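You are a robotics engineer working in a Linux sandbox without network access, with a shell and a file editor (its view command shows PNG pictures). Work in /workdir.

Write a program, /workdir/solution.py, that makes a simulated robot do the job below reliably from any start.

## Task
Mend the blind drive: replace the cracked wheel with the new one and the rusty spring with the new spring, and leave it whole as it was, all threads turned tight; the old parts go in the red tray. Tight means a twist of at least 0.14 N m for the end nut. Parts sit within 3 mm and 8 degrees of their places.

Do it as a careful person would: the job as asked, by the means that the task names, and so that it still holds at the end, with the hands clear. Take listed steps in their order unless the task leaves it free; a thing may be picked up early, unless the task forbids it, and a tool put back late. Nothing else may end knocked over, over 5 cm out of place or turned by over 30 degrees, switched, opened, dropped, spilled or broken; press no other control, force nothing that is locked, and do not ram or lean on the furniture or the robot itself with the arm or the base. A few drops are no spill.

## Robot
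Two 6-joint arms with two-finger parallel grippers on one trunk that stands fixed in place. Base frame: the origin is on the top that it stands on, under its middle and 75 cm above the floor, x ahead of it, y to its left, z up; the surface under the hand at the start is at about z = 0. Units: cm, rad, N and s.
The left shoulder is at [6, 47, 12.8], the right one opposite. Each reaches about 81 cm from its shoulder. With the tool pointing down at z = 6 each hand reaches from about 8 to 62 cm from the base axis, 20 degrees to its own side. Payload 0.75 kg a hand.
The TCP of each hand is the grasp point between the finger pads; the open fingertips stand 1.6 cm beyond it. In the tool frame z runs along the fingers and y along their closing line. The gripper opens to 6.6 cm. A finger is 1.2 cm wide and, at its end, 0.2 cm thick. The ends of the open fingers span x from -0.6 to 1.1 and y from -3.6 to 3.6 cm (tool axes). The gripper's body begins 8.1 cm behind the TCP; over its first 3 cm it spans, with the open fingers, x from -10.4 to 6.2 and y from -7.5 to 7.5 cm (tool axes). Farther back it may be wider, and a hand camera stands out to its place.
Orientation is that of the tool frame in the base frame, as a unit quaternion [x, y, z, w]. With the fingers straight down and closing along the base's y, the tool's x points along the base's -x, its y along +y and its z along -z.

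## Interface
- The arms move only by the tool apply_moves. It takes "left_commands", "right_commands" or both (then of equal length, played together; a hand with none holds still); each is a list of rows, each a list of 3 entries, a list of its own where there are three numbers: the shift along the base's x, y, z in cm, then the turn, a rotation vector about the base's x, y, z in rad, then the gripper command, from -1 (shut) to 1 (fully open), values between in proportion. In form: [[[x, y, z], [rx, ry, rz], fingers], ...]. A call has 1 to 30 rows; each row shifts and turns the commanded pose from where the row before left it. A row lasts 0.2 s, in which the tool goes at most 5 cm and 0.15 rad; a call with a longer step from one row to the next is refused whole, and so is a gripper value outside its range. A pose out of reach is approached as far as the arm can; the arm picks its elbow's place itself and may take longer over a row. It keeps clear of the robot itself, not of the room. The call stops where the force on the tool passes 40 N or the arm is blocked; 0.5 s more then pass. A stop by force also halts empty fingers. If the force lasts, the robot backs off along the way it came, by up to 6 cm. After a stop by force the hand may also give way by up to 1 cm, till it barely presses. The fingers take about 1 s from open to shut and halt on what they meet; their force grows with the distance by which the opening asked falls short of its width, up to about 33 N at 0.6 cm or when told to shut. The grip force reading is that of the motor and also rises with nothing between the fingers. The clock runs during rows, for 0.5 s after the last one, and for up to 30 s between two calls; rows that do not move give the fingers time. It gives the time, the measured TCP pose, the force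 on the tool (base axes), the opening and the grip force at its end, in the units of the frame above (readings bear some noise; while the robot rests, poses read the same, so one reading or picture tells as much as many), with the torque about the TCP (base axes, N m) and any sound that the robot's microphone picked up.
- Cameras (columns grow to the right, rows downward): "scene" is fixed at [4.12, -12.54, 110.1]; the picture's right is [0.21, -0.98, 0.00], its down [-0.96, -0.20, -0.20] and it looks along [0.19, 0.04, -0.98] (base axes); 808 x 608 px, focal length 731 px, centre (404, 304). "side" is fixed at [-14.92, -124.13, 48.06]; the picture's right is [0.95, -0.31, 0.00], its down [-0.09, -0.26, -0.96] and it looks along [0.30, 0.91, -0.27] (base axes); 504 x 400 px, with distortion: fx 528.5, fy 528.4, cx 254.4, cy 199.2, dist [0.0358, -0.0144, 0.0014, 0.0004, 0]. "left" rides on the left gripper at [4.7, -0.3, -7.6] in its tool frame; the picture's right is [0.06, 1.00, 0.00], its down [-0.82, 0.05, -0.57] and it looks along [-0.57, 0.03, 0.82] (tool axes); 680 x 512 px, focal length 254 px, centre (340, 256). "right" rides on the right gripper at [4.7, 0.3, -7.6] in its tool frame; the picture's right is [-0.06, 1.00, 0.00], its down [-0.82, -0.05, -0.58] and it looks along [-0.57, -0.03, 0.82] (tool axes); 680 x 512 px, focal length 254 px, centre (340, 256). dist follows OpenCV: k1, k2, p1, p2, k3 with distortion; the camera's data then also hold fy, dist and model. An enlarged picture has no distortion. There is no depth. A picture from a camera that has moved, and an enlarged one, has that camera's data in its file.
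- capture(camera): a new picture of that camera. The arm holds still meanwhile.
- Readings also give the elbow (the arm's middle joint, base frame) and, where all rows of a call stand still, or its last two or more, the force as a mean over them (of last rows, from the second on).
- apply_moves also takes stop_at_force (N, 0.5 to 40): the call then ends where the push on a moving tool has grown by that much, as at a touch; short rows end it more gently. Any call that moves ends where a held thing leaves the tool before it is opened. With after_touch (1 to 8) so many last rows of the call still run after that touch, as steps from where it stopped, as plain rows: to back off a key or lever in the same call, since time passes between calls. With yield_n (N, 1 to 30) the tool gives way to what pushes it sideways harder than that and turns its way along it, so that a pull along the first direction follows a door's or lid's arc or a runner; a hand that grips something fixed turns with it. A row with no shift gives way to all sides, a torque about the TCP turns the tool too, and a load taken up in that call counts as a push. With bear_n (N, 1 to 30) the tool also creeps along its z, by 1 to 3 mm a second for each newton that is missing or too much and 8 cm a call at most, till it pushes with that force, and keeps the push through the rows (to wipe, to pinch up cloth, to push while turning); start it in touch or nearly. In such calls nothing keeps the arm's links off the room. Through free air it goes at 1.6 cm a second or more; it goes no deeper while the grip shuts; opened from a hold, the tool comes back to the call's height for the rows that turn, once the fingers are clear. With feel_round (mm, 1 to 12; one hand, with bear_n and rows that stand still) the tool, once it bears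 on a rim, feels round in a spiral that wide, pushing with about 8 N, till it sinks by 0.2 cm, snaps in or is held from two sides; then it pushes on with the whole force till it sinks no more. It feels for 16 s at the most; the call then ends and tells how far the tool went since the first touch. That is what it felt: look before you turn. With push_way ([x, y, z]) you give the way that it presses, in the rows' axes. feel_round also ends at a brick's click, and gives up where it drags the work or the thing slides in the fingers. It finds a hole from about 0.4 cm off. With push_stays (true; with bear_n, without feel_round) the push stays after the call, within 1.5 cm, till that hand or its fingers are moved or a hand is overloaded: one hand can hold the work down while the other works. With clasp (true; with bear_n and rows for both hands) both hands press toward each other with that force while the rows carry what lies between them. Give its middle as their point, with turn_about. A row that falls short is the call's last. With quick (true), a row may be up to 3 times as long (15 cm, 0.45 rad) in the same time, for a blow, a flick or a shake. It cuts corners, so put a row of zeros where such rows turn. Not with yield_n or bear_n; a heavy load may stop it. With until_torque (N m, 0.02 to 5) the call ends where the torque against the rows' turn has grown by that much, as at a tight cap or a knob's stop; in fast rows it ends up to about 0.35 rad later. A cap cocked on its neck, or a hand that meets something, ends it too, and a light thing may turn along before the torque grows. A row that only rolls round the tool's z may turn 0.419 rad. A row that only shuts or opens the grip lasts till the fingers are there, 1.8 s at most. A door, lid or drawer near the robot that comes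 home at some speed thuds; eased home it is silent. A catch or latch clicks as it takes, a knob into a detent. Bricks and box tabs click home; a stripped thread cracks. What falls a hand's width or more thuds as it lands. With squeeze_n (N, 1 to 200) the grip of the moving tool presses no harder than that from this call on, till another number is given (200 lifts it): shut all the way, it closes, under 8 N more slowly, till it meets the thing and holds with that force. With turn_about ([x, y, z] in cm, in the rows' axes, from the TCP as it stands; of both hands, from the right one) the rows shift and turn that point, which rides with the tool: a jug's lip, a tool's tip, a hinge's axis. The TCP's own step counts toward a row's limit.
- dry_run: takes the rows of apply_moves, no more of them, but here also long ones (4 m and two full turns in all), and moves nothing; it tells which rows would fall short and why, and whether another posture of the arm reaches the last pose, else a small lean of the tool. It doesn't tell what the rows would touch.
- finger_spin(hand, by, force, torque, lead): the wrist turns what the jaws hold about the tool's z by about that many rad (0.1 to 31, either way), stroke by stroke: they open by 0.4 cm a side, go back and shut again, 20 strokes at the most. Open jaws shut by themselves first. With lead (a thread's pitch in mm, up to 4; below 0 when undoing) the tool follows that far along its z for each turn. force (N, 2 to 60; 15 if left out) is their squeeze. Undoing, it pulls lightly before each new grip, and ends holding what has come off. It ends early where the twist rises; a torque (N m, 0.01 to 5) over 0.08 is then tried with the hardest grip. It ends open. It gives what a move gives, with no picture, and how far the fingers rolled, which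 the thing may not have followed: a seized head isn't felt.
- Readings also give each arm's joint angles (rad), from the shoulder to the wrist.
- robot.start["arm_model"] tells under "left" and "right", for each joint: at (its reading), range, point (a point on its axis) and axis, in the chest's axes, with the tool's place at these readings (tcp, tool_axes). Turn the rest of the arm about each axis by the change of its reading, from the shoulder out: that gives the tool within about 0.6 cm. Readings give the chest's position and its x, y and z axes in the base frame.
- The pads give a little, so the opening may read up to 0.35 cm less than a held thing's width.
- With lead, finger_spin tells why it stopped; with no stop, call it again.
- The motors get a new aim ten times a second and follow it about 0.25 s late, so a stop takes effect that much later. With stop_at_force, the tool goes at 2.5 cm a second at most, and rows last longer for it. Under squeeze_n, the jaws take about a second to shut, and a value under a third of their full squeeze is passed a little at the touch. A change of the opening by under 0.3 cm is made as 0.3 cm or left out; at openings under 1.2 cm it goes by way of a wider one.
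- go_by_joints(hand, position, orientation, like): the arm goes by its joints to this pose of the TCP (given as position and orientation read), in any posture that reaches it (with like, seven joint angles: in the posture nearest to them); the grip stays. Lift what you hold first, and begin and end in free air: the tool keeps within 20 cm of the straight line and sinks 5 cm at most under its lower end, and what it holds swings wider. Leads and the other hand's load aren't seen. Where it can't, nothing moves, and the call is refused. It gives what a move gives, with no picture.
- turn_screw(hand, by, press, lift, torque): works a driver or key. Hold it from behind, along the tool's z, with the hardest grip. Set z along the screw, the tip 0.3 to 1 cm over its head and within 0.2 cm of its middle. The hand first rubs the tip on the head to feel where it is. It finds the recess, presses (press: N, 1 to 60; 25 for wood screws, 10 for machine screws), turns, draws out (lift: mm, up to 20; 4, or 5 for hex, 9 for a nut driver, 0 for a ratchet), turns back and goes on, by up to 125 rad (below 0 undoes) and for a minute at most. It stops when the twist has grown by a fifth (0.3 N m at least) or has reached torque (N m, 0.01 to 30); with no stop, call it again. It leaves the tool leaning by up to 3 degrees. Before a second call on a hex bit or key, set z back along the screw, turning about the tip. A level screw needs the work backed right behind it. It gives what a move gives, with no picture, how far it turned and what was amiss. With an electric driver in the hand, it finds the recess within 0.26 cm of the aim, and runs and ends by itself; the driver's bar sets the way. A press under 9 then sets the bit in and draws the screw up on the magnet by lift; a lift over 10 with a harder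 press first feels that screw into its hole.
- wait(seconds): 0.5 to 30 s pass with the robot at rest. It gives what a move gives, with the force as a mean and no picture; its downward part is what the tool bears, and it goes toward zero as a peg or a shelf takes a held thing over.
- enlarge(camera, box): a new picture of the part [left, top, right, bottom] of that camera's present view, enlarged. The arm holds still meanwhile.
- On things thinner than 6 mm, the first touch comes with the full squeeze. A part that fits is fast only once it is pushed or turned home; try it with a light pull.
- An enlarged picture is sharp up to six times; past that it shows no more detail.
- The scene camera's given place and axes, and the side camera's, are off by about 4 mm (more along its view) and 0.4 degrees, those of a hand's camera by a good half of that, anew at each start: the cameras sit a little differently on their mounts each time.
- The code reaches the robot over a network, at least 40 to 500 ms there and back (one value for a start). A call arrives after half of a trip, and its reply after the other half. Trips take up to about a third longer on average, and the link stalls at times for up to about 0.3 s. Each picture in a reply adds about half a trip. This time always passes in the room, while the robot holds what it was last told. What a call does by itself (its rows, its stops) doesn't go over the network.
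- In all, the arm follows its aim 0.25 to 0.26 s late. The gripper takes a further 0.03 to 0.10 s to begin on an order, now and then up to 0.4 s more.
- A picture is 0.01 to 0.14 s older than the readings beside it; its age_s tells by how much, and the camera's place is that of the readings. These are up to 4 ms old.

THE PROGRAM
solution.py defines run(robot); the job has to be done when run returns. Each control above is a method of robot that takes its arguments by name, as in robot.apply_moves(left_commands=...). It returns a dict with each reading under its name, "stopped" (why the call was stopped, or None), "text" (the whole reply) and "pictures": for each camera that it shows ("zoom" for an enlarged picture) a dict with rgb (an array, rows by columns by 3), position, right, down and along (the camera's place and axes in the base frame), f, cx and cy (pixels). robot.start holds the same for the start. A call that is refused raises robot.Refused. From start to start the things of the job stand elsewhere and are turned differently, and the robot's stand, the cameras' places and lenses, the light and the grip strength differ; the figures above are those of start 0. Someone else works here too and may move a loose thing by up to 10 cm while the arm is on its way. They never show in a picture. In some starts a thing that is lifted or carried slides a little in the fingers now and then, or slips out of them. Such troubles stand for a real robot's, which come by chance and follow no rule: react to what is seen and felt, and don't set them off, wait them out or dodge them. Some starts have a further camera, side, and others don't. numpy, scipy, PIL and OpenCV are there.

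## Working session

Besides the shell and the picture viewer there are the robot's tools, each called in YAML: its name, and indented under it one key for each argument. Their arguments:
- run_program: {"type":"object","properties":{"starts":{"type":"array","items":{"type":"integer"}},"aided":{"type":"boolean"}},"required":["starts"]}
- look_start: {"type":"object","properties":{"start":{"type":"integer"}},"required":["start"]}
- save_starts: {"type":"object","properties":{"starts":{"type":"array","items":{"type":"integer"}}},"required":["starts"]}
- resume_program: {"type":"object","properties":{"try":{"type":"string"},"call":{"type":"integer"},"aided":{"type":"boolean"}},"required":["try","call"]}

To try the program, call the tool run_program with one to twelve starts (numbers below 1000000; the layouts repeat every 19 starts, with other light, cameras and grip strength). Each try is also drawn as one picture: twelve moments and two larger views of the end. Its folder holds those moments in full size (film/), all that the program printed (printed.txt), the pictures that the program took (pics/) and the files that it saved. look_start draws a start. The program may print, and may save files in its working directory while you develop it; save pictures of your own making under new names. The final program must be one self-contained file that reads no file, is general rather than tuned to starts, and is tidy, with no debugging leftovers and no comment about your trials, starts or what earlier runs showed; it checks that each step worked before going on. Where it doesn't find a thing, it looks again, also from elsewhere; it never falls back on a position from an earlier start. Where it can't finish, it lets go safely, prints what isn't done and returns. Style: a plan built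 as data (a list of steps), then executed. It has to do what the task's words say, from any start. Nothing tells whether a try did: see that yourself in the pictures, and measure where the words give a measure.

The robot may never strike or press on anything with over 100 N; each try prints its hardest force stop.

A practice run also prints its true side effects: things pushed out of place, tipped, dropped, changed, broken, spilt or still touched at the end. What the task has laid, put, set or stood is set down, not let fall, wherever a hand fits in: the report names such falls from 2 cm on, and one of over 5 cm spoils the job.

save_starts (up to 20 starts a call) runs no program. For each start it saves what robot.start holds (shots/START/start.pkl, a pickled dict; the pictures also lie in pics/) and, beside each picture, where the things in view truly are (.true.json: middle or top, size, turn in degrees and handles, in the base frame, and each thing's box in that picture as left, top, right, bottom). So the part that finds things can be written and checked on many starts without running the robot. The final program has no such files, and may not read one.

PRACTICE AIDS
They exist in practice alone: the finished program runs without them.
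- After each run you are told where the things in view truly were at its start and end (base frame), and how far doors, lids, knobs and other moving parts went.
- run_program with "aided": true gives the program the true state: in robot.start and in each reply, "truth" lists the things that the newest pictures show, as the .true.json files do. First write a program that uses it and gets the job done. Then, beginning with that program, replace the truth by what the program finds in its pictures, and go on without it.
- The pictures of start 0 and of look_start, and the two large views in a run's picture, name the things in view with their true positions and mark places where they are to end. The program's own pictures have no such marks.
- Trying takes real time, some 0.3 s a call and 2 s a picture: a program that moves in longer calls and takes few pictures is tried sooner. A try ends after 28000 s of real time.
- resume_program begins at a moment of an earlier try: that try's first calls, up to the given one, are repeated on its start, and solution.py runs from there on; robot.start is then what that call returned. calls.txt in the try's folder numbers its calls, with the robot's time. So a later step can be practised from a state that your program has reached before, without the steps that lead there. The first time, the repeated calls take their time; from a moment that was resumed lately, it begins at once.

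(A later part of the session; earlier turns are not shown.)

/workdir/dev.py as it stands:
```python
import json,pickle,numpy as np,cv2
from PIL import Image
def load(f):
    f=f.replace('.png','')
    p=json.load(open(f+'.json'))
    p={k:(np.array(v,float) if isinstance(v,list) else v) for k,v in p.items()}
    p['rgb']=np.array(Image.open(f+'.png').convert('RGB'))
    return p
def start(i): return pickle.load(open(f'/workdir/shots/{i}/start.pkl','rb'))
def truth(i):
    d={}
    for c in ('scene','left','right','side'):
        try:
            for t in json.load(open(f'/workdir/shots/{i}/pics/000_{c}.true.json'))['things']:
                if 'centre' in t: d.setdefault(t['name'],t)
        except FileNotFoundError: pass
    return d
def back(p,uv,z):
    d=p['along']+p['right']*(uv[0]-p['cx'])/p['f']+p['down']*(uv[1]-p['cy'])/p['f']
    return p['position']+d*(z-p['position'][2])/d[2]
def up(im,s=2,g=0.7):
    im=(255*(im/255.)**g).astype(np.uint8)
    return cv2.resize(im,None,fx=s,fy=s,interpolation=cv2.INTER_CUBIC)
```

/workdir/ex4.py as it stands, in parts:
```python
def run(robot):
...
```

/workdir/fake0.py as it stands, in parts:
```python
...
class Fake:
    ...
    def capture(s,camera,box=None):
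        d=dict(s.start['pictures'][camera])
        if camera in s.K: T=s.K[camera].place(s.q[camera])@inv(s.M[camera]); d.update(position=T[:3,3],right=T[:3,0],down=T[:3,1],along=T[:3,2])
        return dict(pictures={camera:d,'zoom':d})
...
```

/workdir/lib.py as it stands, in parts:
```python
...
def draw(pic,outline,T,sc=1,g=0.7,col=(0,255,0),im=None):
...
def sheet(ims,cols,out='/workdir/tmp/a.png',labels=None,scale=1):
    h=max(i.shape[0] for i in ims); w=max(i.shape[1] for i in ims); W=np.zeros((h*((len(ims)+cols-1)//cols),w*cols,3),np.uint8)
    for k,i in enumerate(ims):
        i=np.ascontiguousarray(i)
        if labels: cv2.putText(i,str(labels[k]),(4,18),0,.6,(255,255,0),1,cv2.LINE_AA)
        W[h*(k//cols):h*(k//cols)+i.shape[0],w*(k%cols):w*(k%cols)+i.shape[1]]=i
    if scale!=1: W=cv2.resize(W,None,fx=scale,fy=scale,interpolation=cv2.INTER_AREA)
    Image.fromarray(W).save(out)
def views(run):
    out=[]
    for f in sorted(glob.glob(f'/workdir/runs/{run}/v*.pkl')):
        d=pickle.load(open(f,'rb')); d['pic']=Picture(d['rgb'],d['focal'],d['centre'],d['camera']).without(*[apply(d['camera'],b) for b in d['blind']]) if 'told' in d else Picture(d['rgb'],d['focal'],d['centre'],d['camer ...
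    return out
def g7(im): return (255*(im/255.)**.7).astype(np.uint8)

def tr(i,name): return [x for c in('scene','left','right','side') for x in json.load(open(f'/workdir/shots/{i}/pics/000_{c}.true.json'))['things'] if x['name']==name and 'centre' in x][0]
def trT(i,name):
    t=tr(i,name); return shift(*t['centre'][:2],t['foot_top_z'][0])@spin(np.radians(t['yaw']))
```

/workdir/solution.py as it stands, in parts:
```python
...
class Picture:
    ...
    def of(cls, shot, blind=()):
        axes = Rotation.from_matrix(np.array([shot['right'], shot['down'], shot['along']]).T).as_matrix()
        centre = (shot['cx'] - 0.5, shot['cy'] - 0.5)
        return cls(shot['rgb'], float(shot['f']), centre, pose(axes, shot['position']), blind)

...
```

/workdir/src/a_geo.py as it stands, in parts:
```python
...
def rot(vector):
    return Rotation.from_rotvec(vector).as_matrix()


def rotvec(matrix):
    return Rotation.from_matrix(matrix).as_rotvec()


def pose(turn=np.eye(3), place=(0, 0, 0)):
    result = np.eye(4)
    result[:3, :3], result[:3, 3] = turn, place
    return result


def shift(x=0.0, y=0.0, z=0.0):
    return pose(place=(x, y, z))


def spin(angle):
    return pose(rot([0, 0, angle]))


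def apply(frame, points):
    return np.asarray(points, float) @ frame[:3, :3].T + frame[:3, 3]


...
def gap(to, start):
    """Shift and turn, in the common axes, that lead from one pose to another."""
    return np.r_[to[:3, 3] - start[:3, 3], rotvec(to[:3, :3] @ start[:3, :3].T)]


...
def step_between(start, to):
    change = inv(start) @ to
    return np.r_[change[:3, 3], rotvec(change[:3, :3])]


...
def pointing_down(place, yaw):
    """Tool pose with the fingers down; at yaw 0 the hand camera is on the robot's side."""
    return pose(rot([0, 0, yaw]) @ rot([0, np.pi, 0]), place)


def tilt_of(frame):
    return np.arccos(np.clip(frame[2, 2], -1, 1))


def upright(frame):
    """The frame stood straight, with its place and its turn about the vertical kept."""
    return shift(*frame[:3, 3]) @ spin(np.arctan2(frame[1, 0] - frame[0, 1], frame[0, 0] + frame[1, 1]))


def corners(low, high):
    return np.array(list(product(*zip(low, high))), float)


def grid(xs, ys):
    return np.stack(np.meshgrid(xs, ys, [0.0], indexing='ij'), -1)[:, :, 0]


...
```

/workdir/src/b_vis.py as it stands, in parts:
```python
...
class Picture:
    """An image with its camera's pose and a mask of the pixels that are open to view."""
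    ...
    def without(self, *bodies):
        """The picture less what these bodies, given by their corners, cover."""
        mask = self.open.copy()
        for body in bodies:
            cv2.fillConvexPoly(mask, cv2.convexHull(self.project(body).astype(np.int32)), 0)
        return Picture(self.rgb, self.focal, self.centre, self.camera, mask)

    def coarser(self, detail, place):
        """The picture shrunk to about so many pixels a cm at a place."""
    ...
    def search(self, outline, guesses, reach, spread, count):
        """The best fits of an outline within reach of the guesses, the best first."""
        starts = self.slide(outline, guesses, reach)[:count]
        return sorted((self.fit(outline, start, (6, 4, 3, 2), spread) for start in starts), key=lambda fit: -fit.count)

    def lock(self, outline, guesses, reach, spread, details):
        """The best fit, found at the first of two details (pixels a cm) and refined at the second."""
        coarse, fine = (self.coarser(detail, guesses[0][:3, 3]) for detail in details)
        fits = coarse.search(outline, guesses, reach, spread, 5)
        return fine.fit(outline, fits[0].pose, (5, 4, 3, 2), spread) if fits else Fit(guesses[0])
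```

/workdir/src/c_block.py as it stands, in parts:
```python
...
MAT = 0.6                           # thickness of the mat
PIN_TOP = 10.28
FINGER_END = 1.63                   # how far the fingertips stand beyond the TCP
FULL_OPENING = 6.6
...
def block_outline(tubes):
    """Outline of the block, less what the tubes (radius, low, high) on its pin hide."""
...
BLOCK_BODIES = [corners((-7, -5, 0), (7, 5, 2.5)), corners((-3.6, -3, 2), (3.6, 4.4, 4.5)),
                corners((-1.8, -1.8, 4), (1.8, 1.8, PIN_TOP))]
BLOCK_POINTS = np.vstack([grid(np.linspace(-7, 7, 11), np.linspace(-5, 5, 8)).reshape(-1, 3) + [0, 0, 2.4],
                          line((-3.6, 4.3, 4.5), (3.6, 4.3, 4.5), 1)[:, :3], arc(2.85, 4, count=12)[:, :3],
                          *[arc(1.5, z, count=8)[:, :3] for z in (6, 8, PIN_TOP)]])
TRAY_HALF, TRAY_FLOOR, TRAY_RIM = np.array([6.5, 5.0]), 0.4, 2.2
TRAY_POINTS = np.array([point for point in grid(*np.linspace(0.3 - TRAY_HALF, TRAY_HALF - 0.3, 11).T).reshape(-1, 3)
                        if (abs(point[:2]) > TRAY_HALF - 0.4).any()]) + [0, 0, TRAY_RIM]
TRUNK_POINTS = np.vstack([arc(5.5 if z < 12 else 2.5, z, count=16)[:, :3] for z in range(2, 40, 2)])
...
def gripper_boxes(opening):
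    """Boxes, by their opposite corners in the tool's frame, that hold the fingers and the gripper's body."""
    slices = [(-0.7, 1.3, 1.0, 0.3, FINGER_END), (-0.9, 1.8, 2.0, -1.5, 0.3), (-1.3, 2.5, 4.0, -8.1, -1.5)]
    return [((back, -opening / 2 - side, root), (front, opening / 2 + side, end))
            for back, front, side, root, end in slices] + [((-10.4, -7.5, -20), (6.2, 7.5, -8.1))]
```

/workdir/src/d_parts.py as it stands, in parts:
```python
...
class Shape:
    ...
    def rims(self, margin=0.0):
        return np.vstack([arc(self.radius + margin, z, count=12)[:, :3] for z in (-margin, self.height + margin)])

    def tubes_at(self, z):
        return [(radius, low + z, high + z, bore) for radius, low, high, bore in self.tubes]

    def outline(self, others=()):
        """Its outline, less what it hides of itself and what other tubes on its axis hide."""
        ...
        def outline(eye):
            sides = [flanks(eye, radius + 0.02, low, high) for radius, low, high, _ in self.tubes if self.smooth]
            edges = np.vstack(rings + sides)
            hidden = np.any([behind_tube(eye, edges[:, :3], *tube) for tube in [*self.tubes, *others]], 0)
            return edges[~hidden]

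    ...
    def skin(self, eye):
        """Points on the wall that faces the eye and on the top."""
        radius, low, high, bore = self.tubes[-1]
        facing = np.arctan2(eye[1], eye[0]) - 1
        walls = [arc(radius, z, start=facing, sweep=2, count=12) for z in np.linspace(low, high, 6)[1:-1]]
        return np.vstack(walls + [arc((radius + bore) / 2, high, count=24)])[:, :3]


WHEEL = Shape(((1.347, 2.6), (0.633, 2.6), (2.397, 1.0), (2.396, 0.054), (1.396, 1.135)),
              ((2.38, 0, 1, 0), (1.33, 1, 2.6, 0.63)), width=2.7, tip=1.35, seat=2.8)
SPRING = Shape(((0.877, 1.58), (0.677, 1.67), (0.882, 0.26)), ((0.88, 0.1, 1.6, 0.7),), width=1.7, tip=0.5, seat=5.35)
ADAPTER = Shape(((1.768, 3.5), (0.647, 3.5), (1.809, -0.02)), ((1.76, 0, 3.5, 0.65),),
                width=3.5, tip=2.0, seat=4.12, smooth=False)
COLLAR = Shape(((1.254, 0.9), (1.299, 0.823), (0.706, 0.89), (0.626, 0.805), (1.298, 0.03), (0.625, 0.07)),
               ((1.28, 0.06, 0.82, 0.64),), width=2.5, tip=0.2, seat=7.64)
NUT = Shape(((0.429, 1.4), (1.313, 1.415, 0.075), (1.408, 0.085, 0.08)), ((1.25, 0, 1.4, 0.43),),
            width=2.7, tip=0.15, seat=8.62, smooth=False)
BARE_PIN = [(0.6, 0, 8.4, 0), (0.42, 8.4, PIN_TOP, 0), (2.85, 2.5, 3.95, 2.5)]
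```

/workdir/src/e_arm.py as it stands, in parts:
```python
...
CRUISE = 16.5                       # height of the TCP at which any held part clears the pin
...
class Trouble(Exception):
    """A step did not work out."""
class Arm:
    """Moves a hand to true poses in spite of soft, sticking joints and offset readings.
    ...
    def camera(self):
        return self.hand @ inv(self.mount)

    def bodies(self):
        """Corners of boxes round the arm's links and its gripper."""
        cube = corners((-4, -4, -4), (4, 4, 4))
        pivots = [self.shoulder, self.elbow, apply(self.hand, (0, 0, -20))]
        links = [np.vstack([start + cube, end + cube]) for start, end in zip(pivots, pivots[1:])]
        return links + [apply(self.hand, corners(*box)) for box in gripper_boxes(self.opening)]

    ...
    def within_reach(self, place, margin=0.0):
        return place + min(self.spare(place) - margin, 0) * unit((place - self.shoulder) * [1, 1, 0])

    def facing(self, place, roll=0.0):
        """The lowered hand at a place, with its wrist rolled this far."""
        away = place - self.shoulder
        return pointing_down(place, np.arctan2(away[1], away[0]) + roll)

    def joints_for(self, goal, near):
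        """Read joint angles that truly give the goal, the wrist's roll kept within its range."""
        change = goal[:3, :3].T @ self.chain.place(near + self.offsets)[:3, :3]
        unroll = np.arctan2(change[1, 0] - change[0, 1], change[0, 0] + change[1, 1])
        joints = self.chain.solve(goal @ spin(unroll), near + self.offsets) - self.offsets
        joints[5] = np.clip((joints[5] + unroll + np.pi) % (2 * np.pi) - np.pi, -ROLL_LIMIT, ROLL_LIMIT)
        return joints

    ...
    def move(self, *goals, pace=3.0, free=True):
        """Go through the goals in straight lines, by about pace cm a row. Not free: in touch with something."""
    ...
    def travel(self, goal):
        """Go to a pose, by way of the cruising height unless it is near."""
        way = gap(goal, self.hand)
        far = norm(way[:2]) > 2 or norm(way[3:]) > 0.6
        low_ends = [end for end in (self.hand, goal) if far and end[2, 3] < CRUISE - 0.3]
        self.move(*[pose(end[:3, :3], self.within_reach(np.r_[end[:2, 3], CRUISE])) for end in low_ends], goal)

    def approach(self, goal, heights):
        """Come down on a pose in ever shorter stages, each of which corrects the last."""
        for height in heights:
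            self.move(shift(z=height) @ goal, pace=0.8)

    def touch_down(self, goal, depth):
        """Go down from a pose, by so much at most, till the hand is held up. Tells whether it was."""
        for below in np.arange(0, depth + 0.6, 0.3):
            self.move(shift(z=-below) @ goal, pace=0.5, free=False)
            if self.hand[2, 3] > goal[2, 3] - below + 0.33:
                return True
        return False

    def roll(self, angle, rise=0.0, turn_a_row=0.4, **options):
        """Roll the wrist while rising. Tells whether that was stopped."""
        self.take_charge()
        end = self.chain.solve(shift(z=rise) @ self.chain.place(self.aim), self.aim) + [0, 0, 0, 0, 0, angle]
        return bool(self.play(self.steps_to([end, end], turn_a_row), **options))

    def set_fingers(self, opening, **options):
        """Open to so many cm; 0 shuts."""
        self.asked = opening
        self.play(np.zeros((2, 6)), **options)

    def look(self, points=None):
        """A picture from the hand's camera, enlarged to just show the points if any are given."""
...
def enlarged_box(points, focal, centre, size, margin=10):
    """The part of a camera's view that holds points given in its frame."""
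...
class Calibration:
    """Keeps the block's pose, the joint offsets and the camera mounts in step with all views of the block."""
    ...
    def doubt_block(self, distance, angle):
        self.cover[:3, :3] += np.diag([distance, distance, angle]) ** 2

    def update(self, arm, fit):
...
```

```bash
cd /workdir && cat > src/f_bench.py <<'EOF'
# ---------------------------------------------------------------- what is where

CELL = 0.4
AREA = grid(np.arange(6, 50, CELL), np.arange(-48, 52, CELL))      # the part of the table that the arms work on
LOOKOUTS = [(28, 0.3), (28, 1.0), (44, 1.0), (44, 0.45)]           # distance from the shoulder, angle inward
HAND_DOWN = pointing_down((0, 0, 0), 0)


@dataclass(eq=False)
class Part:
    name: str
    shape: Shape
    warm: bool                      # brown or yellow, rather than grey or white
    place: str = 'unknown'          # or: pin, hand, table, tray
    pose: np.ndarray = None         # in the frame of the block, of the hand, or else of the base

    def looks_right(self, picture, fit, support):
        if fit.support < support:
            return False
        colours, seen = picture.colours(apply(fit.pose, self.shape.skin(picture.eye(fit.pose))))
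        red, _, blue = colours[seen].sum(0)
        return seen.any() and (red > 1.08 * blue) == self.warm


def tray_in(picture, yaw):
    """The pose, turned within a right angle of yaw, at which the tray covers the most red; None if too little."""
    colours, seen = picture.colours(AREA + [0, 0, MAT + TRAY_RIM - 0.4])
    votes = np.where(colours[..., 0] > 1.35 * colours[..., 1:].max(-1), 1, -1).astype(np.float32) * seen
    around, most, best = grid(*[np.arange(-21, 22) * CELL] * 2), 0.3, None
    for turn in yaw + np.arange(-30, 30) * np.pi / 60:
        stencil = np.clip((TRAY_HALF - abs(around @ rot([0, 0, turn]))[..., :2]).min(-1) / CELL + 0.5, 0, 1)
        shares = cv2.filter2D(votes, -1, stencil / stencil.sum(), borderType=cv2.BORDER_CONSTANT)
        if shares.max() > most:
            most, best = shares.max(), shift(*AREA.reshape(-1, 3)[shares.argmax(), :2], MAT) @ spin(turn)
    return best


def room_in(picture):
    """For each cell of the area, how far the plain ground round it reaches."""
    colours, seen = picture.colours(AREA + [0, 0, MAT])
    tone = cv2.GaussianBlur(np.log(colours + 15), (0, 0), 0.6)
    plain = cv2.morphologyEx(tone, cv2.MORPH_GRADIENT, np.ones((3, 3))).max(-1) < 0.2
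    return cv2.distanceTransform((seen & plain).astype(np.uint8), cv2.DIST_L2, 5) * CELL


def tiles(spacing):
    places = grid(np.arange(6 + spacing / 2, 48, spacing), np.arange(spacing / 2 - 46, 50, spacing))
    return [shift(x, y, MAT) for x, y, _ in places.reshape(-1, 3)]


class Bench:
    """What is known of the things on the table, and the looks that keep it up to date."""

    def __init__(self, robot):
        self.robot = robot
        self.arms = [Arm(robot, side) for side in ('left', 'right')]
        self.calibration = Calibration(self.arms)
        self.introduced = set()                     # the arms that have seen the block where it now stands
        self.active = set(self.arms)                # the arms that are not at home
        self.tray, self.tray_known = spin(np.pi / 2), False
        self.parts = {name: Part(name, shape, warm, *(('pin', shift(z=shape.seat)) if fitted else ()))
                      for name, shape, warm, fitted in PARTS}

    @property
    def block(self):
        return self.calibration.block

    def at(self, *places):
        return [part for part in self.parts.values() if part.place in places]

    def nearest_arm(self, frame):
        return max(self.arms, key=lambda arm: arm.spare(frame[:3, 3]))

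    def pin_tubes(self, skip=None):
        """The solids on the pin's axis, in the block's frame."""
        return [tube for part in self.at('pin') if part is not skip for tube in part.shape.tubes_at(part.pose[2, 3])]

    def obstacles(self, skip):
        loose = [apply(part.pose, part.shape.rims()) for part in self.at('table', 'tray') if part is not skip]
        return np.vstack([TRUNK_POINTS, apply(self.block, BLOCK_POINTS), apply(self.tray, TRAY_POINTS), *loose])

    def hand_for(self, arm, part, frame, grasp):
        """The hand pose for a part at frame, turned about its axis to keep clear of things with little roll."""
        obstacles, boxes = self.obstacles(part), gripper_boxes(part.shape.width + 1.4)

        def merit(hand):
            points = apply(inv(hand), obstacles)
            clear = min(norm(points - np.clip(points, *box), axis=1).min() for box in boxes)
            return min(clear, 2) - 0.3 * abs(arm.joints_for(hand, arm.joints)[5])

        return max((frame @ spin(step * np.pi / 6) @ grasp for step in range(12)), key=merit)

    # ------------------------------------------------------------ taking turns

    def send_home(self, but=None):
        for arm in self.arms:
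            if arm in self.active and arm is not but:
                arm.travel(arm.facing(np.array([28, 0.93 * arm.shoulder[1], 21])))
                self.active.remove(arm)

    def call_up(self, arm):
        """Give an arm the table to itself."""
        self.send_home(but=arm)
        self.active.add(arm)

    def use(self, arm):
        """Call up an arm and see that it is calibrated on the block."""
        if self.block is None:
            self.find_block()
        self.call_up(arm)
        if arm not in self.introduced:
            arm.travel(arm.facing(arm.within_reach(self.block[:3, 3] + [0, 0, 19], 3)))
            turns = [flip + turn for flip in (0, np.pi) for turn in (-0.1, -0.05, 0, 0.05, 0.1)]
            guesses = [shift(z=z) @ self.block @ spin(turn) for turn in turns for z in (-1, 0, 1)]
            self.take_bearings(arm, arm.look(), guesses, 5)
            self.see_block(arm)
            self.introduced.add(arm)

    # ------------------------------------------------------------ searching the whole area

    def overviews(self, enlarged=False):
        """Pictures of the area: from the scene camera, then from each hand at its lookouts."""
        self.send_home()
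        if enlarged:
            shot = self.robot.start['pictures']['scene']
            lens = shot['f'], np.array([shot['cx'], shot['cy']]), np.array(shot['rgb'].shape[1::-1])
            for low, high in ((-2, 46), (-42, 6)):
                self.send_home()
                box = enlarged_box(apply(inv(Picture.of(shot).camera), corners((9, low, 0), (45, high, 3))), *lens)
                yield Picture.of(self.robot.enlarge(camera='scene', box=box)['pictures']['zoom'])
        else:
            yield Picture.of(self.robot.capture(camera='scene')['pictures']['scene'])
        for arm, (distance, angle) in product(self.arms, LOOKOUTS):
            self.call_up(arm)
            inward = -np.sign(arm.shoulder[1]) * angle
            arm.travel(arm.facing(apply(shift(*arm.shoulder[:2], 22) @ spin(inward), (distance, 0, 0))))
            yield self.view(arm)

    def find_block(self):
        for picture in self.overviews():
            spacing = np.clip(0.16 * picture.camera[2, 3], 6, 14)
            guesses = [tile @ spin(step * np.pi / 24) for tile in tiles(spacing) for step in range(48)]
            fits = picture.search(block_outline(self.pin_tubes()), guesses, 0.6 * spacing, (2, 2, 1, .05, .05, .1), 20)
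            if fits and fits[0].support > 0.7 and fits[0].count > 200:
                self.calibration.block = shift(z=MAT - fits[0].pose[2, 3]) @ upright(fits[0].pose)
                self.calibration.doubt_block(1, 0.05)
                return
        raise Trouble('the block is nowhere to be seen')

    def find_tray(self):
        for picture in self.overviews():
            if self.note_tray(picture):
                return
        raise Trouble('the tray is nowhere to be seen')

    def note_tray(self, picture):
        tray = tray_in(picture, rotvec(self.tray[:3, :3])[2])
        self.tray_known = tray is not None
        if self.tray_known:
            for part in self.at('tray'):
                part.pose = tray @ inv(self.tray) @ part.pose
            self.tray = tray
        return self.tray_known

    def find_part(self, part):
        """Search for a part, and confirm each sighting from close by."""
        wrong = []
        for picture in self.overviews(enlarged=True):
            picture = picture.without(*[apply(self.block, body) for body in BLOCK_BODIES])
            fits = picture.coarser(16, AREA.mean((0, 1))).search(part.shape.outline(), tiles(5), 3,
                                                                 (1, 1, 0.3, 0.15, 0.15, 0.001), 30)
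            fits = [fit for fit in fits if fit.count > 70 and part.looks_right(picture, fit, 0.45)]
            for fit in fits[:4]:
                if all(norm(fit.pose[:2, 3] - place) > 3 for place in wrong):
                    part.pose = upright(fit.pose)
                    if self.inspect(self.nearest_arm(part.pose), part):
                        return
                    wrong.append(fit.pose[:2, 3])
        raise Trouble(f'the {part.name} is nowhere to be seen')

    def free_spot(self, part, arms):
        """A plain place that these arms reach, well away from all else."""
        places, radius = AREA + [0, 0, MAT], part.shape.radius
        clear = cKDTree(self.obstacles(part)[:, :2]).query(AREA[..., :2])[0] - radius
        from_pin = norm(places - self.block[:3, 3], axis=-1)
        spares = {arm: arm.spare(places + [0, 0, 8]) for arm in self.arms}
        spare = np.min([spares[arm] for arm in arms], 0)
        in_the_way = sum(np.clip(spares[arm] + 8, 0, 4) for arm in self.arms if arm not in arms)
        allowed = (clear > 2.5) & (from_pin > 10) & (spare > 0) & (spare < 33) & (abs(AREA[..., 0] - 27) < 16)
        merit = np.minimum(clear, 7) + np.minimum(spare, 4) - 0.5 * in_the_way - 0.06 * from_pin
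        for picture in [Picture.of(self.robot.capture(camera='scene')['pictures']['scene']), None]:
            picture = picture or next(self.overviews())
            room = room_in(picture.without(*[body for arm in self.arms for body in arm.bodies()])) - radius
            fits = allowed & (room > 1.2)
            if fits.any():
                return places[fits][(merit + 1.5 * np.minimum(room, 3.5))[fits].argmax()]
        raise Trouble(f'there is no room for the {part.name}')

    # ------------------------------------------------------------ close looks

    def view(self, arm, points=None):
        """A picture from a hand, less what the part in it covers."""
        picture = arm.look(points)
        return picture.without(apply(arm.hand @ arm.load.pose, arm.load.shape.rims(0.1))) if arm.load else picture

    def take_bearings(self, arm, picture, guesses, reach):
        """Fit the block in a hand's picture and correct the calibration by it."""
        if arm.load:
            picture = picture.without(apply(arm.hand @ arm.load.pose, arm.load.shape.rims(0.1)))
        fit = picture.lock(block_outline(self.pin_tubes()), guesses, reach, (2, 2, 2, 0.1, 0.1, 0.1), (11, 40))
        if fit.support < 0.65 or fit.count < 100:
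            self.calibration.block, self.introduced = None, set()
            raise Trouble('the block is not where it was')
        if abs(step_between(self.block, fit.pose)[5]) > np.pi / 2:
            self.calibration.block = self.block @ spin(np.pi)
        self.calibration.update(arm, fit)

    def see_block(self, arm):
        """Take bearings from an enlarged picture of the block, which also shows any held part."""
        points = [apply(self.block, body) for body in BLOCK_BODIES]
        held = [apply(arm.hand @ arm.load.pose, arm.load.shape.rims(0.4))] if arm.load else []
        picture = arm.look(np.vstack(points + held))
        self.take_bearings(arm, picture, [self.block @ spin(turn) for turn in (-0.05, 0, 0.05)], 1.5)
        picture.camera = arm.camera
        return picture

    def measure(self, picture, part, guesses, reach, others=()):
        """The pose of a part that lies within reach of a guess, or None."""
        shape = part.shape
        turns = np.arange(8) * np.pi / 40 if shape.lobed else [0]
        fit = picture.lock(shape.outline(others), [guess @ spin(turn) for guess in guesses for turn in turns], reach,
                           (0.5, 0.5, 0.5, 0.08, 0.08, 0.3 if shape.lobed else 0.001), (25, 55))
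        return fit.pose if fit.count > 50 and part.looks_right(picture, fit, 0.5) else None

    def see_on_pin(self, arm, part, rises=(0,)):
        """Look at the block and measure a part on top of its stack. Tells whether the part is there."""
        self.calibration.doubt_block(0.15, 0.01)
        picture, height = self.see_block(arm), part.pose[2, 3]
        others = [(radius, low - height, high - height, bore) for radius, low, high, bore in BARE_PIN]
        seen = self.measure(picture, part, [self.block @ shift(z=rise) @ part.pose for rise in rises], 0.3, others)
        if seen is None or norm((inv(self.block) @ seen)[:2, 3]) > 0.4:
            return False
        part.pose = inv(self.block) @ seen
        return True

    def see_in_hand(self, arm):
        """Look at the block and measure how the held part sits in the fingers."""
        part, picture = arm.load, self.see_block(arm)
        slides = [shift(z=z) @ part.pose @ pose(rot(inv(part.pose)[:3, 1] * tilt))
                  for z in (0, 0.5) for tilt in (-0.2, 0, 0.2)]
        seen = self.measure(picture, part, [arm.hand @ slide for slide in slides], 0.6)
        if seen is None:
            raise Trouble(f'the {part.name} is not seen in the fingers')
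        part.pose = inv(arm.hand) @ seen

    def inspect(self, arm, part, reach=2.5):
        """Measure a loose part from just above it. Tells whether it is there."""
        self.use(arm)
        arm.asked = FULL_OPENING
        grasp = self.hand_for(arm, part, upright(part.pose), shift(z=part.shape.hold) @ HAND_DOWN)
        arm.travel(pose(grasp[:3, :3], arm.within_reach(np.r_[grasp[:2, 3], 7.0])))
        tilts = [np.eye(4)] + [pose(rot(rot([0, 0, step * np.pi / 3]) @ [0.22, 0, 0])) for step in range(6)]
        seen = self.measure(arm.look(apply(part.pose, part.shape.rims(reach))), part,
                            [upright(part.pose) @ tilt for tilt in tilts], reach)
        if seen is None:
            part.place = 'unknown'
            return False
        in_tray = (abs((inv(self.tray) @ seen)[:2, 3]) < TRAY_HALF).all()
        part.place, part.pose = 'tray' if in_tray else 'table', seen if tilt_of(seen) > 0.09 else upright(seen)
        return True
EOF
cat >> src/d_parts.py <<'EOF'

# Name, shape, whether it is brown or yellow, whether it is on the pin at first; from the bottom up.
PARTS = [('cracked wheel', WHEEL, True, True), ('new wheel', WHEEL, False, False),
         ('rusty spring', SPRING, True, True), ('new spring', SPRING, False, False),
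         ('tube adapter', ADAPTER, False, True), ('brass collar', COLLAR, True, True), ('end nut', NUT, False, True)]
EOF
cat > src/g_work.py <<'EOF'
# ---------------------------------------------------------------- handling the parts

SQUEEZE, FULL_SQUEEZE = 20, 200     # N
PITCH = 0.125
STROKE = 5.6
NUT_RUN = 0.72                      # how far the nut rises till it is off its thread
TRAY_SLOTS = {SPRING: 3.3, WHEEL: -2.3}


class Fitter(Bench):
    def bring(self, part, goal):
        """Get a part from wherever it is onto the pin, the table or the tray."""
        troubles = 0
        for _ in range(20):
            try:
                if part.place == goal:
                    return
                self.advance(part, goal)
            except (Trouble, self.robot.Refused) as trouble:
                troubles += 1
                print(f'{part.name}: {trouble}')
                self.recover()
                if troubles == 6:
                    break
        raise Trouble(f'the {part.name} did not get to the {goal}')

    def advance(self, part, goal):
        """Do the next thing that brings a part nearer to its goal."""
        if self.block is None:
            return self.find_block()
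        if not self.tray_known:
            return self.find_tray()
        if part.place == 'unknown':
            return self.find_part(part)
        if part.place == 'pin':
            return self.take_off_pin(self.nearest_arm(self.block), part)
        holder = next((arm for arm in self.arms if arm.load is part), None)
        giver = holder if goal == 'table' else self.nearest_arm(self.block if goal == 'pin' else self.tray)
        if holder is None:
            reaches = giver.spare(part.pose[:3, 3] + [0, 0, 6]) > -0.5
            return self.pick_up(giver if reaches else self.nearest_arm(part.pose), part)
        self.use(holder)
        if goal == 'table' or holder is not giver:
            return self.set_down(holder, shift(*self.free_spot(part, {holder, giver})))
        return self.put_on_pin(holder) if goal == 'pin' else self.put_in_tray(holder)

    def recover(self):
        """Take stock of what the hands hold, and raise them."""
        for arm in self.active:
            arm.set_fingers(0 if arm.load else min(arm.opening + 1.2, FULL_OPENING))
            if arm.load and not self.holds(arm, arm.load):
                arm.load.place, arm.load = 'unknown', None
            if arm.hand[2, 3] < CRUISE - 0.5:
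                arm.move(pose(arm.hand[:3, :3], arm.within_reach(np.r_[arm.hand[:2, 3], CRUISE])), pace=1, free=False)
            if not arm.load:
                arm.set_fingers(FULL_OPENING)

    # ------------------------------------------------------------ gripping and letting go

    @staticmethod
    def holds(arm, part):
        return abs(arm.opening - part.shape.width) < 0.35

    def check_hold(self, arm):
        if not self.holds(arm, arm.load):
            raise Trouble('it is not in the fingers')

    def grip(self, arm, part, hand, heights, squeeze=SQUEEZE):
        """Come down round a part and shut the fingers on it."""
        arm.asked = part.shape.width + 1.4
        arm.approach(hand, heights)
        arm.set_fingers(0, squeeze_n=squeeze)
        if not self.holds(arm, part):
            raise Trouble('the fingers missed it')

    @staticmethod
    def take_up(arm, part, where):
        """Count a gripped part as held; the fingers have centred it."""
        part.place, part.pose, arm.load = 'hand', inv(arm.hand) @ where, part
        part.pose[1, 3] = 0

    @staticmethod
    def let_go(arm, place, frame=np.eye(4)):
        part, arm.load = arm.load, None
        part.place, part.pose = place, inv(frame) @ arm.hand @ part.pose
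        arm.set_fingers(part.shape.width + 1.3)

    # ------------------------------------------------------------ table and tray

    def pick_up(self, arm, part):
        if not self.inspect(arm, part):
            raise Trouble('it is not where it was')
        self.grip(arm, part, self.hand_for(arm, part, part.pose, shift(z=part.shape.hold) @ HAND_DOWN),
                  (part.shape.height - part.shape.tip + 0.7, 0.9, 0.3, 0))
        self.take_up(arm, part, part.pose)
        arm.move(shift(z=4) @ arm.hand, pace=1.5)
        self.check_hold(arm)

    def set_down(self, arm, frame):
        part = arm.load
        hand = self.hand_for(arm, part, frame, inv(part.pose))
        arm.travel(shift(z=4.5) @ hand)
        arm.approach(hand, (1.0,))
        self.check_hold(arm)
        if not arm.touch_down(shift(z=0.1) @ hand, MAT + 0.6):
            raise Trouble('it met no ground')
        self.let_go(arm, 'table')
        arm.move(shift(z=part.shape.height - part.shape.tip + 1) @ arm.hand, pace=1)
        if not self.inspect(arm, part, 1.0):
            raise Trouble('it is not where it was set down')

    def put_in_tray(self, arm):
        over = arm.facing(self.tray[:3, 3] + [0, 0, CRUISE + 4])
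        arm.travel(over @ shift(x=-2))
        self.check_hold(arm)
        if not self.note_tray(self.view(arm)):
            raise Trouble('the tray is not where it was')
        self.set_down(arm, self.tray @ shift(TRAY_SLOTS[arm.load.shape], 0, TRAY_FLOOR))

    # ------------------------------------------------------------ the pin

    def over_pin(self, arm, height, roll=0.0):
        return arm.facing(self.block[:3, 3] + [0, 0, height], roll)

    def look_down_pin(self, arm, part, roll=None, rises=(0,)):
        """Stand over the pin with open fingers and measure the part on top of the stack."""
        arm.asked = FULL_OPENING
        hand = self.over_pin(arm, PIN_TOP + FINGER_END + 1.6, roll or 0.0)
        arm.travel(pose(arm.hand[:3, :3], hand[:3, 3]) if roll is None else hand)
        if not self.see_on_pin(arm, part, rises):
            raise Trouble('it is not seen on the pin')

    def take_off_pin(self, arm, part):
        self.use(arm)
        if part.shape is NUT:
            self.unscrew(arm, part)
        else:
            self.look_down_pin(arm, part, 0.0)
            height = max(part.shape.seat, part.pose[2, 3] - 0.15)
            self.grip(arm, part, self.over_pin(arm, height + part.shape.hold), (2.2, 1, 0.3, 0))
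            self.take_up(arm, part, self.block @ shift(z=height - part.pose[2, 3]) @ part.pose)
        turn, height = arm.hand[:3, :3], arm.hand[2, 3] + 1
        for z in [*np.arange(height, MAT + PIN_TOP + part.shape.hold + 0.5, 2), CRUISE]:
            arm.move(pose(turn, np.r_[self.block[:2, 3], z]), pace=0.8, free=False)
        self.check_hold(arm)
        self.calibration.doubt_block(0.15, 0.01)
        self.see_in_hand(arm)

    def put_on_pin(self, arm):
        part = arm.load
        seat = part.shape.seat + NUT_RUN * (part.shape is NUT)
        hand = self.hand_for(arm, part, self.block @ shift(z=CRUISE - MAT - part.shape.hold), inv(part.pose))
        turn = upright(inv(self.block) @ hand @ part.pose)[:3, :3]

        def hand_at(height):
            return self.block @ pose(turn, (0, 0, height)) @ inv(part.pose)

        arm.travel(hand)
        self.check_hold(arm)
        self.see_in_hand(arm)
        arm.approach(hand_at(PIN_TOP), (1.3, 0.7))
        self.see_in_hand(arm)
        for height in (0.5, 0.3, 0.15):
            arm.move(hand_at(PIN_TOP + height), pace=0.5)
        for height in np.arange(PIN_TOP - 0.7, seat + 0.3, -0.9):
            arm.move(hand_at(height), pace=0.45, free=False)
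            if arm.hand[2, 3] > hand_at(height)[2, 3] + 0.4:
                raise Trouble('it caught on the pin')
        arm.touch_down(hand_at(seat + 0.1), 0.3)
        self.let_go(arm, 'pin', self.block)
        arm.move(pose(arm.hand[:3, :3], np.r_[arm.hand[:2, 3], MAT + PIN_TOP + FINGER_END + 1]), pace=1.5)
        self.look_down_pin(arm, part)
        if part.shape is not NUT and abs(part.pose[2, 3] - seat) > 0.28:
            self.take_off_pin(arm, part)
            raise Trouble('it did not go down to its seat')

    # ------------------------------------------------------------ the nut

    def grip_nut(self, arm, nut, roll, first):
        """Centre the hand on the pin at one end of the wrist's travel, and shut it on the nut."""
        if first:
            self.look_down_pin(arm, nut, roll, (0, NUT_RUN / 2, NUT_RUN))
        else:
            arm.set_fingers(NUT.width + 1.4)
            arm.roll(roll - arm.joints[5])
            if not self.see_on_pin(arm, nut):
                raise Trouble('it is not seen on the pin')
        hand = self.over_pin(arm, nut.pose[2, 3] + NUT.hold + 0.05, roll)
        self.grip(arm, nut, hand, (1.6, 0.7, 0.2, 0) if first else (0, 0), FULL_SQUEEZE)

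    def unscrew(self, arm, nut):
        """Turn the nut stroke by stroke till it follows a light pull."""
        lead = PITCH * STROKE / (2 * np.pi)
        for stroke in range(12):
            self.grip_nut(arm, nut, -STROKE / 2, stroke == 0)
            arm.move(shift(z=0.06) @ arm.hand, free=False)
            if stroke == 0:
                arm.roll(0.6, turn_a_row=0.06)
            arm.roll(STROKE / 2 - arm.joints[5], lead)
            nut.pose = shift(z=lead) @ nut.pose
            if nut.pose[2, 3] > NUT.seat + NUT_RUN - 0.2:
                low = arm.hand
                arm.move(shift(z=0.3) @ low, free=False)
                if arm.hand[2, 3] > low[2, 3] + 0.14:
                    return self.take_up(arm, nut, shift(z=arm.hand[2, 3] - low[2, 3]) @ self.block @ nut.pose)
                arm.move(shift(z=-0.03) @ low, free=False)
        raise Trouble('it does not come off its thread')
EOF
cat > devkit.py <<'EOF'
import pickle,os,time
np.set_printoptions(suppress=True,linewidth=200,precision=2)
class Recorder:
    def __init__(s,robot,first=0):
        s.robot,s.start,s.Refused,s.n,s.log,s.t=robot,robot.start,robot.Refused,first,[],0
    def __getattr__(s,name):
        if name.startswith('__') or name=='robot': raise AttributeError(name)
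        def call(**k):
            r=getattr(s.robot,name)(**k); s.n+=1; s.t=r.get('time_s',s.t); s.last=r if 'stopped' in r and 'left_opening' in r else getattr(s,'last',None)
            s.log.append((s.n,name,k,{a:b for a,b in r.items() if a!='pictures'}))
            with open('log.pkl','ab') as f: pickle.dump(s.log[-1],f)
            if r.get('stopped'): print('   STOP',s.n,r['stopped'])
            return r
        return call
    def __reduce__(s): return (dict,())
DEV=dict(views=0,robot=None,quiet=False)
def say(*a):
    r=DEV['robot']; print('[%d %.0fs]'%(r.n,r.t),*a,flush=True)
def trace(*a):
    with open('trace.txt','a') as f: print('[%d]'%DEV['robot'].n,*a,file=f)
def keep(tag,pic,**more):
    DEV['views']+=1
    pickle.dump(dict(tag=tag,jpg=cv2.imencode('.png',pic.rgb)[1],focal=pic.focal,centre=pic.centre,camera=pic.camera,open=cv2.imencode('.png',pic.open)[1],call=DEV['robot'].n,**more),open('v%03d.pkl'%DEV['views'],'wb'))
class _P(pickle.Pickler):
    def reducer_override(s,o):
        if isinstance(o,type) and globals().get(o.__name__) is o and o.__module__ not in('builtins','numpy') and not o.__module__.startswith(('scipy','itertools')): return (eval,('CLASSES[%r]'%o.__name__,))
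        if isinstance(o,Shape): return (eval,('CLASSES[%r]'%[k for k in('WHEEL','SPRING','ADAPTER','COLLAR','NUT') if globals()[k] is o][0],))
        return NotImplemented
def save(fitter):
    _P(open('s%d.pkl'%fitter.robot.n,'wb')).dump(dict(F=fitter,scene=fitter.robot.start['pictures']['scene']))
def restore(path,robot=None):
    import builtins; builtins.CLASSES=globals(); S=pickle.load(open(path,'rb'))
    if robot is None: return S
    F=S['F']; F.robot=DEV['robot']=Recorder(robot,int(path.split('/s')[-1][:-4])); F.robot.start=dict(robot.start,pictures=dict(scene=S['scene']))
    for a in F.arms: a.robot=F.robot
    return F
MM=np.array([10,10,10,57.3,57.3,57.3])
def hook(cls,name):
    def deco(f):
        old=getattr(cls,name); setattr(cls,name,lambda s,*a,**k:f(old,s,*a,**k)); return f
    return deco
@hook(Arm,'move')
def _(old,a,*g,**k):
    try: old(a,*g,**k)
    finally: trace(a.side[0],'move',g[-1][:3,3],'' if k.get('free',True) else 'touch','miss',(gap(a.hand,g[-1])*MM).round(1),'F',np.array(a.robot.last[a.side+'_wrist_force']).round(),'open',a.opening)
@hook(Arm,'roll')
def _(old,a,angle,*g,**k):
    h=a.hand; r=old(a,angle,*g,**k); trace(a.side[0],'roll %.2f'%angle,'to %.3f'%a.joints[5],'went',(gap(a.hand,h)*10)[:3].round(1),'twist %.3f'%a.twist,'F',np.array(a.robot.last[a.side+'_wrist_force']).round(),'open',a.opening,r); return r
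@hook(Arm,'set_fingers')
def _(old,a,*g,**k):
    old(a,*g,**k); trace(a.side[0],'fingers',g,a.opening)
@hook(Picture,'lock')
def _(old,p,outline,guesses,*a):
    f=old(p,outline,guesses,*a)
    if DEV['robot'] is not None and outline is not finger_outline:
        import sys; who=sys._getframe(2); part=who.f_locals.get('part'); tag=(part.name+' '+who.f_back.f_code.co_name) if part else 'block'
        g=min(guesses,key=lambda g:norm(step_between(g,f.pose)*[1,1,1,9,9,9]))
        trace('   see',tag,'%.2f %d'%(f.support,f.count),'at',f.pose[:3,3],'tilt',np.degrees(f.pose[:2,2]).round(1),'off',(gap(f.pose@shift(z=0 if part else 10),g@shift(z=0 if part else 10))*MM).round(1))
        keep(tag,p,pose=f.pose,guesses=guesses,edges=outline(p.eye(f.pose)),support=f.support)
    return f
@hook(Fitter,'advance')
def _(old,F,part,goal):
    save(F); trace('=====',part.name,part.place,'->',goal); say(part.name,part.place,'->',goal); old(F,part,goal)
@hook(Bench,'note_tray')
def _(old,F,p):
    r=old(F,p); trace('   tray',r,F.tray[:3,3],np.degrees(rotvec(F.tray[:3,:3])[2]).round()); keep('tray',p,pose=F.tray,edges=np.c_[TRAY_POINTS,np.tile([1,0,0],(len(TRAY_POINTS),1))],support=r); return r
@hook(Bench,'free_spot')
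def _(old,F,*a):
    r=old(F,*a); trace('   spot',r); return r
@hook(Bench,'__init__')
def _(old,F,robot):
    DEV['robot']=None; old(F,Recorder(robot)); DEV['robot']=F.robot
EOF
python3 - <<'EOF'
s=open('/workdir/lib.py').read()
i=s.index('def views'); j=s.index('def g7')
s=s[:i]+'''def views(run):
    out=[]
    for f in sorted(glob.glob((run if run[0]=='/' else f'/workdir/runs/{run}')+'/v*.pkl')):
        d=pickle.load(open(f,'rb')); d['file']=f[-7:-4]
        if 'jpg' in d: d['rgb']=cv2.imdecode(d['jpg'],1); d['pic']=Picture(d['rgb'],d['focal'],d['centre'],d['camera'],cv2.imdecode(d['open'],0))
        else: d['pic']=Picture(d['rgb'],d['focal'],d['centre'],d['camera']).without(*[apply(d['camera'],b) for b in d['blind']])
        out.append(d)
    return out
'''+s[j:]
open('/workdir/lib.py','w').write(s)
EOF
cat > show.py <<'EOF'
# show.py run filter [cols scale] : views with their fitted outlines
import sys,re; from lib import *
V=[v for v in views(sys.argv[1]) if re.search(sys.argv[2],v['file']+' '+v['tag'])]
ims=[draw(v['pic'],lambda e:v['edges'],v['pose']) for v in V]
sheet(ims,int(sys.argv[3]) if len(sys.argv)>3 else 4,labels=['%s %s %.2f'%(v['file'],v['tag'],v['support']) for v in V],scale=float(sys.argv[4]) if len(sys.argv)>4 else .7); print(len(V))
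EOF
```

```text
(no output)
```

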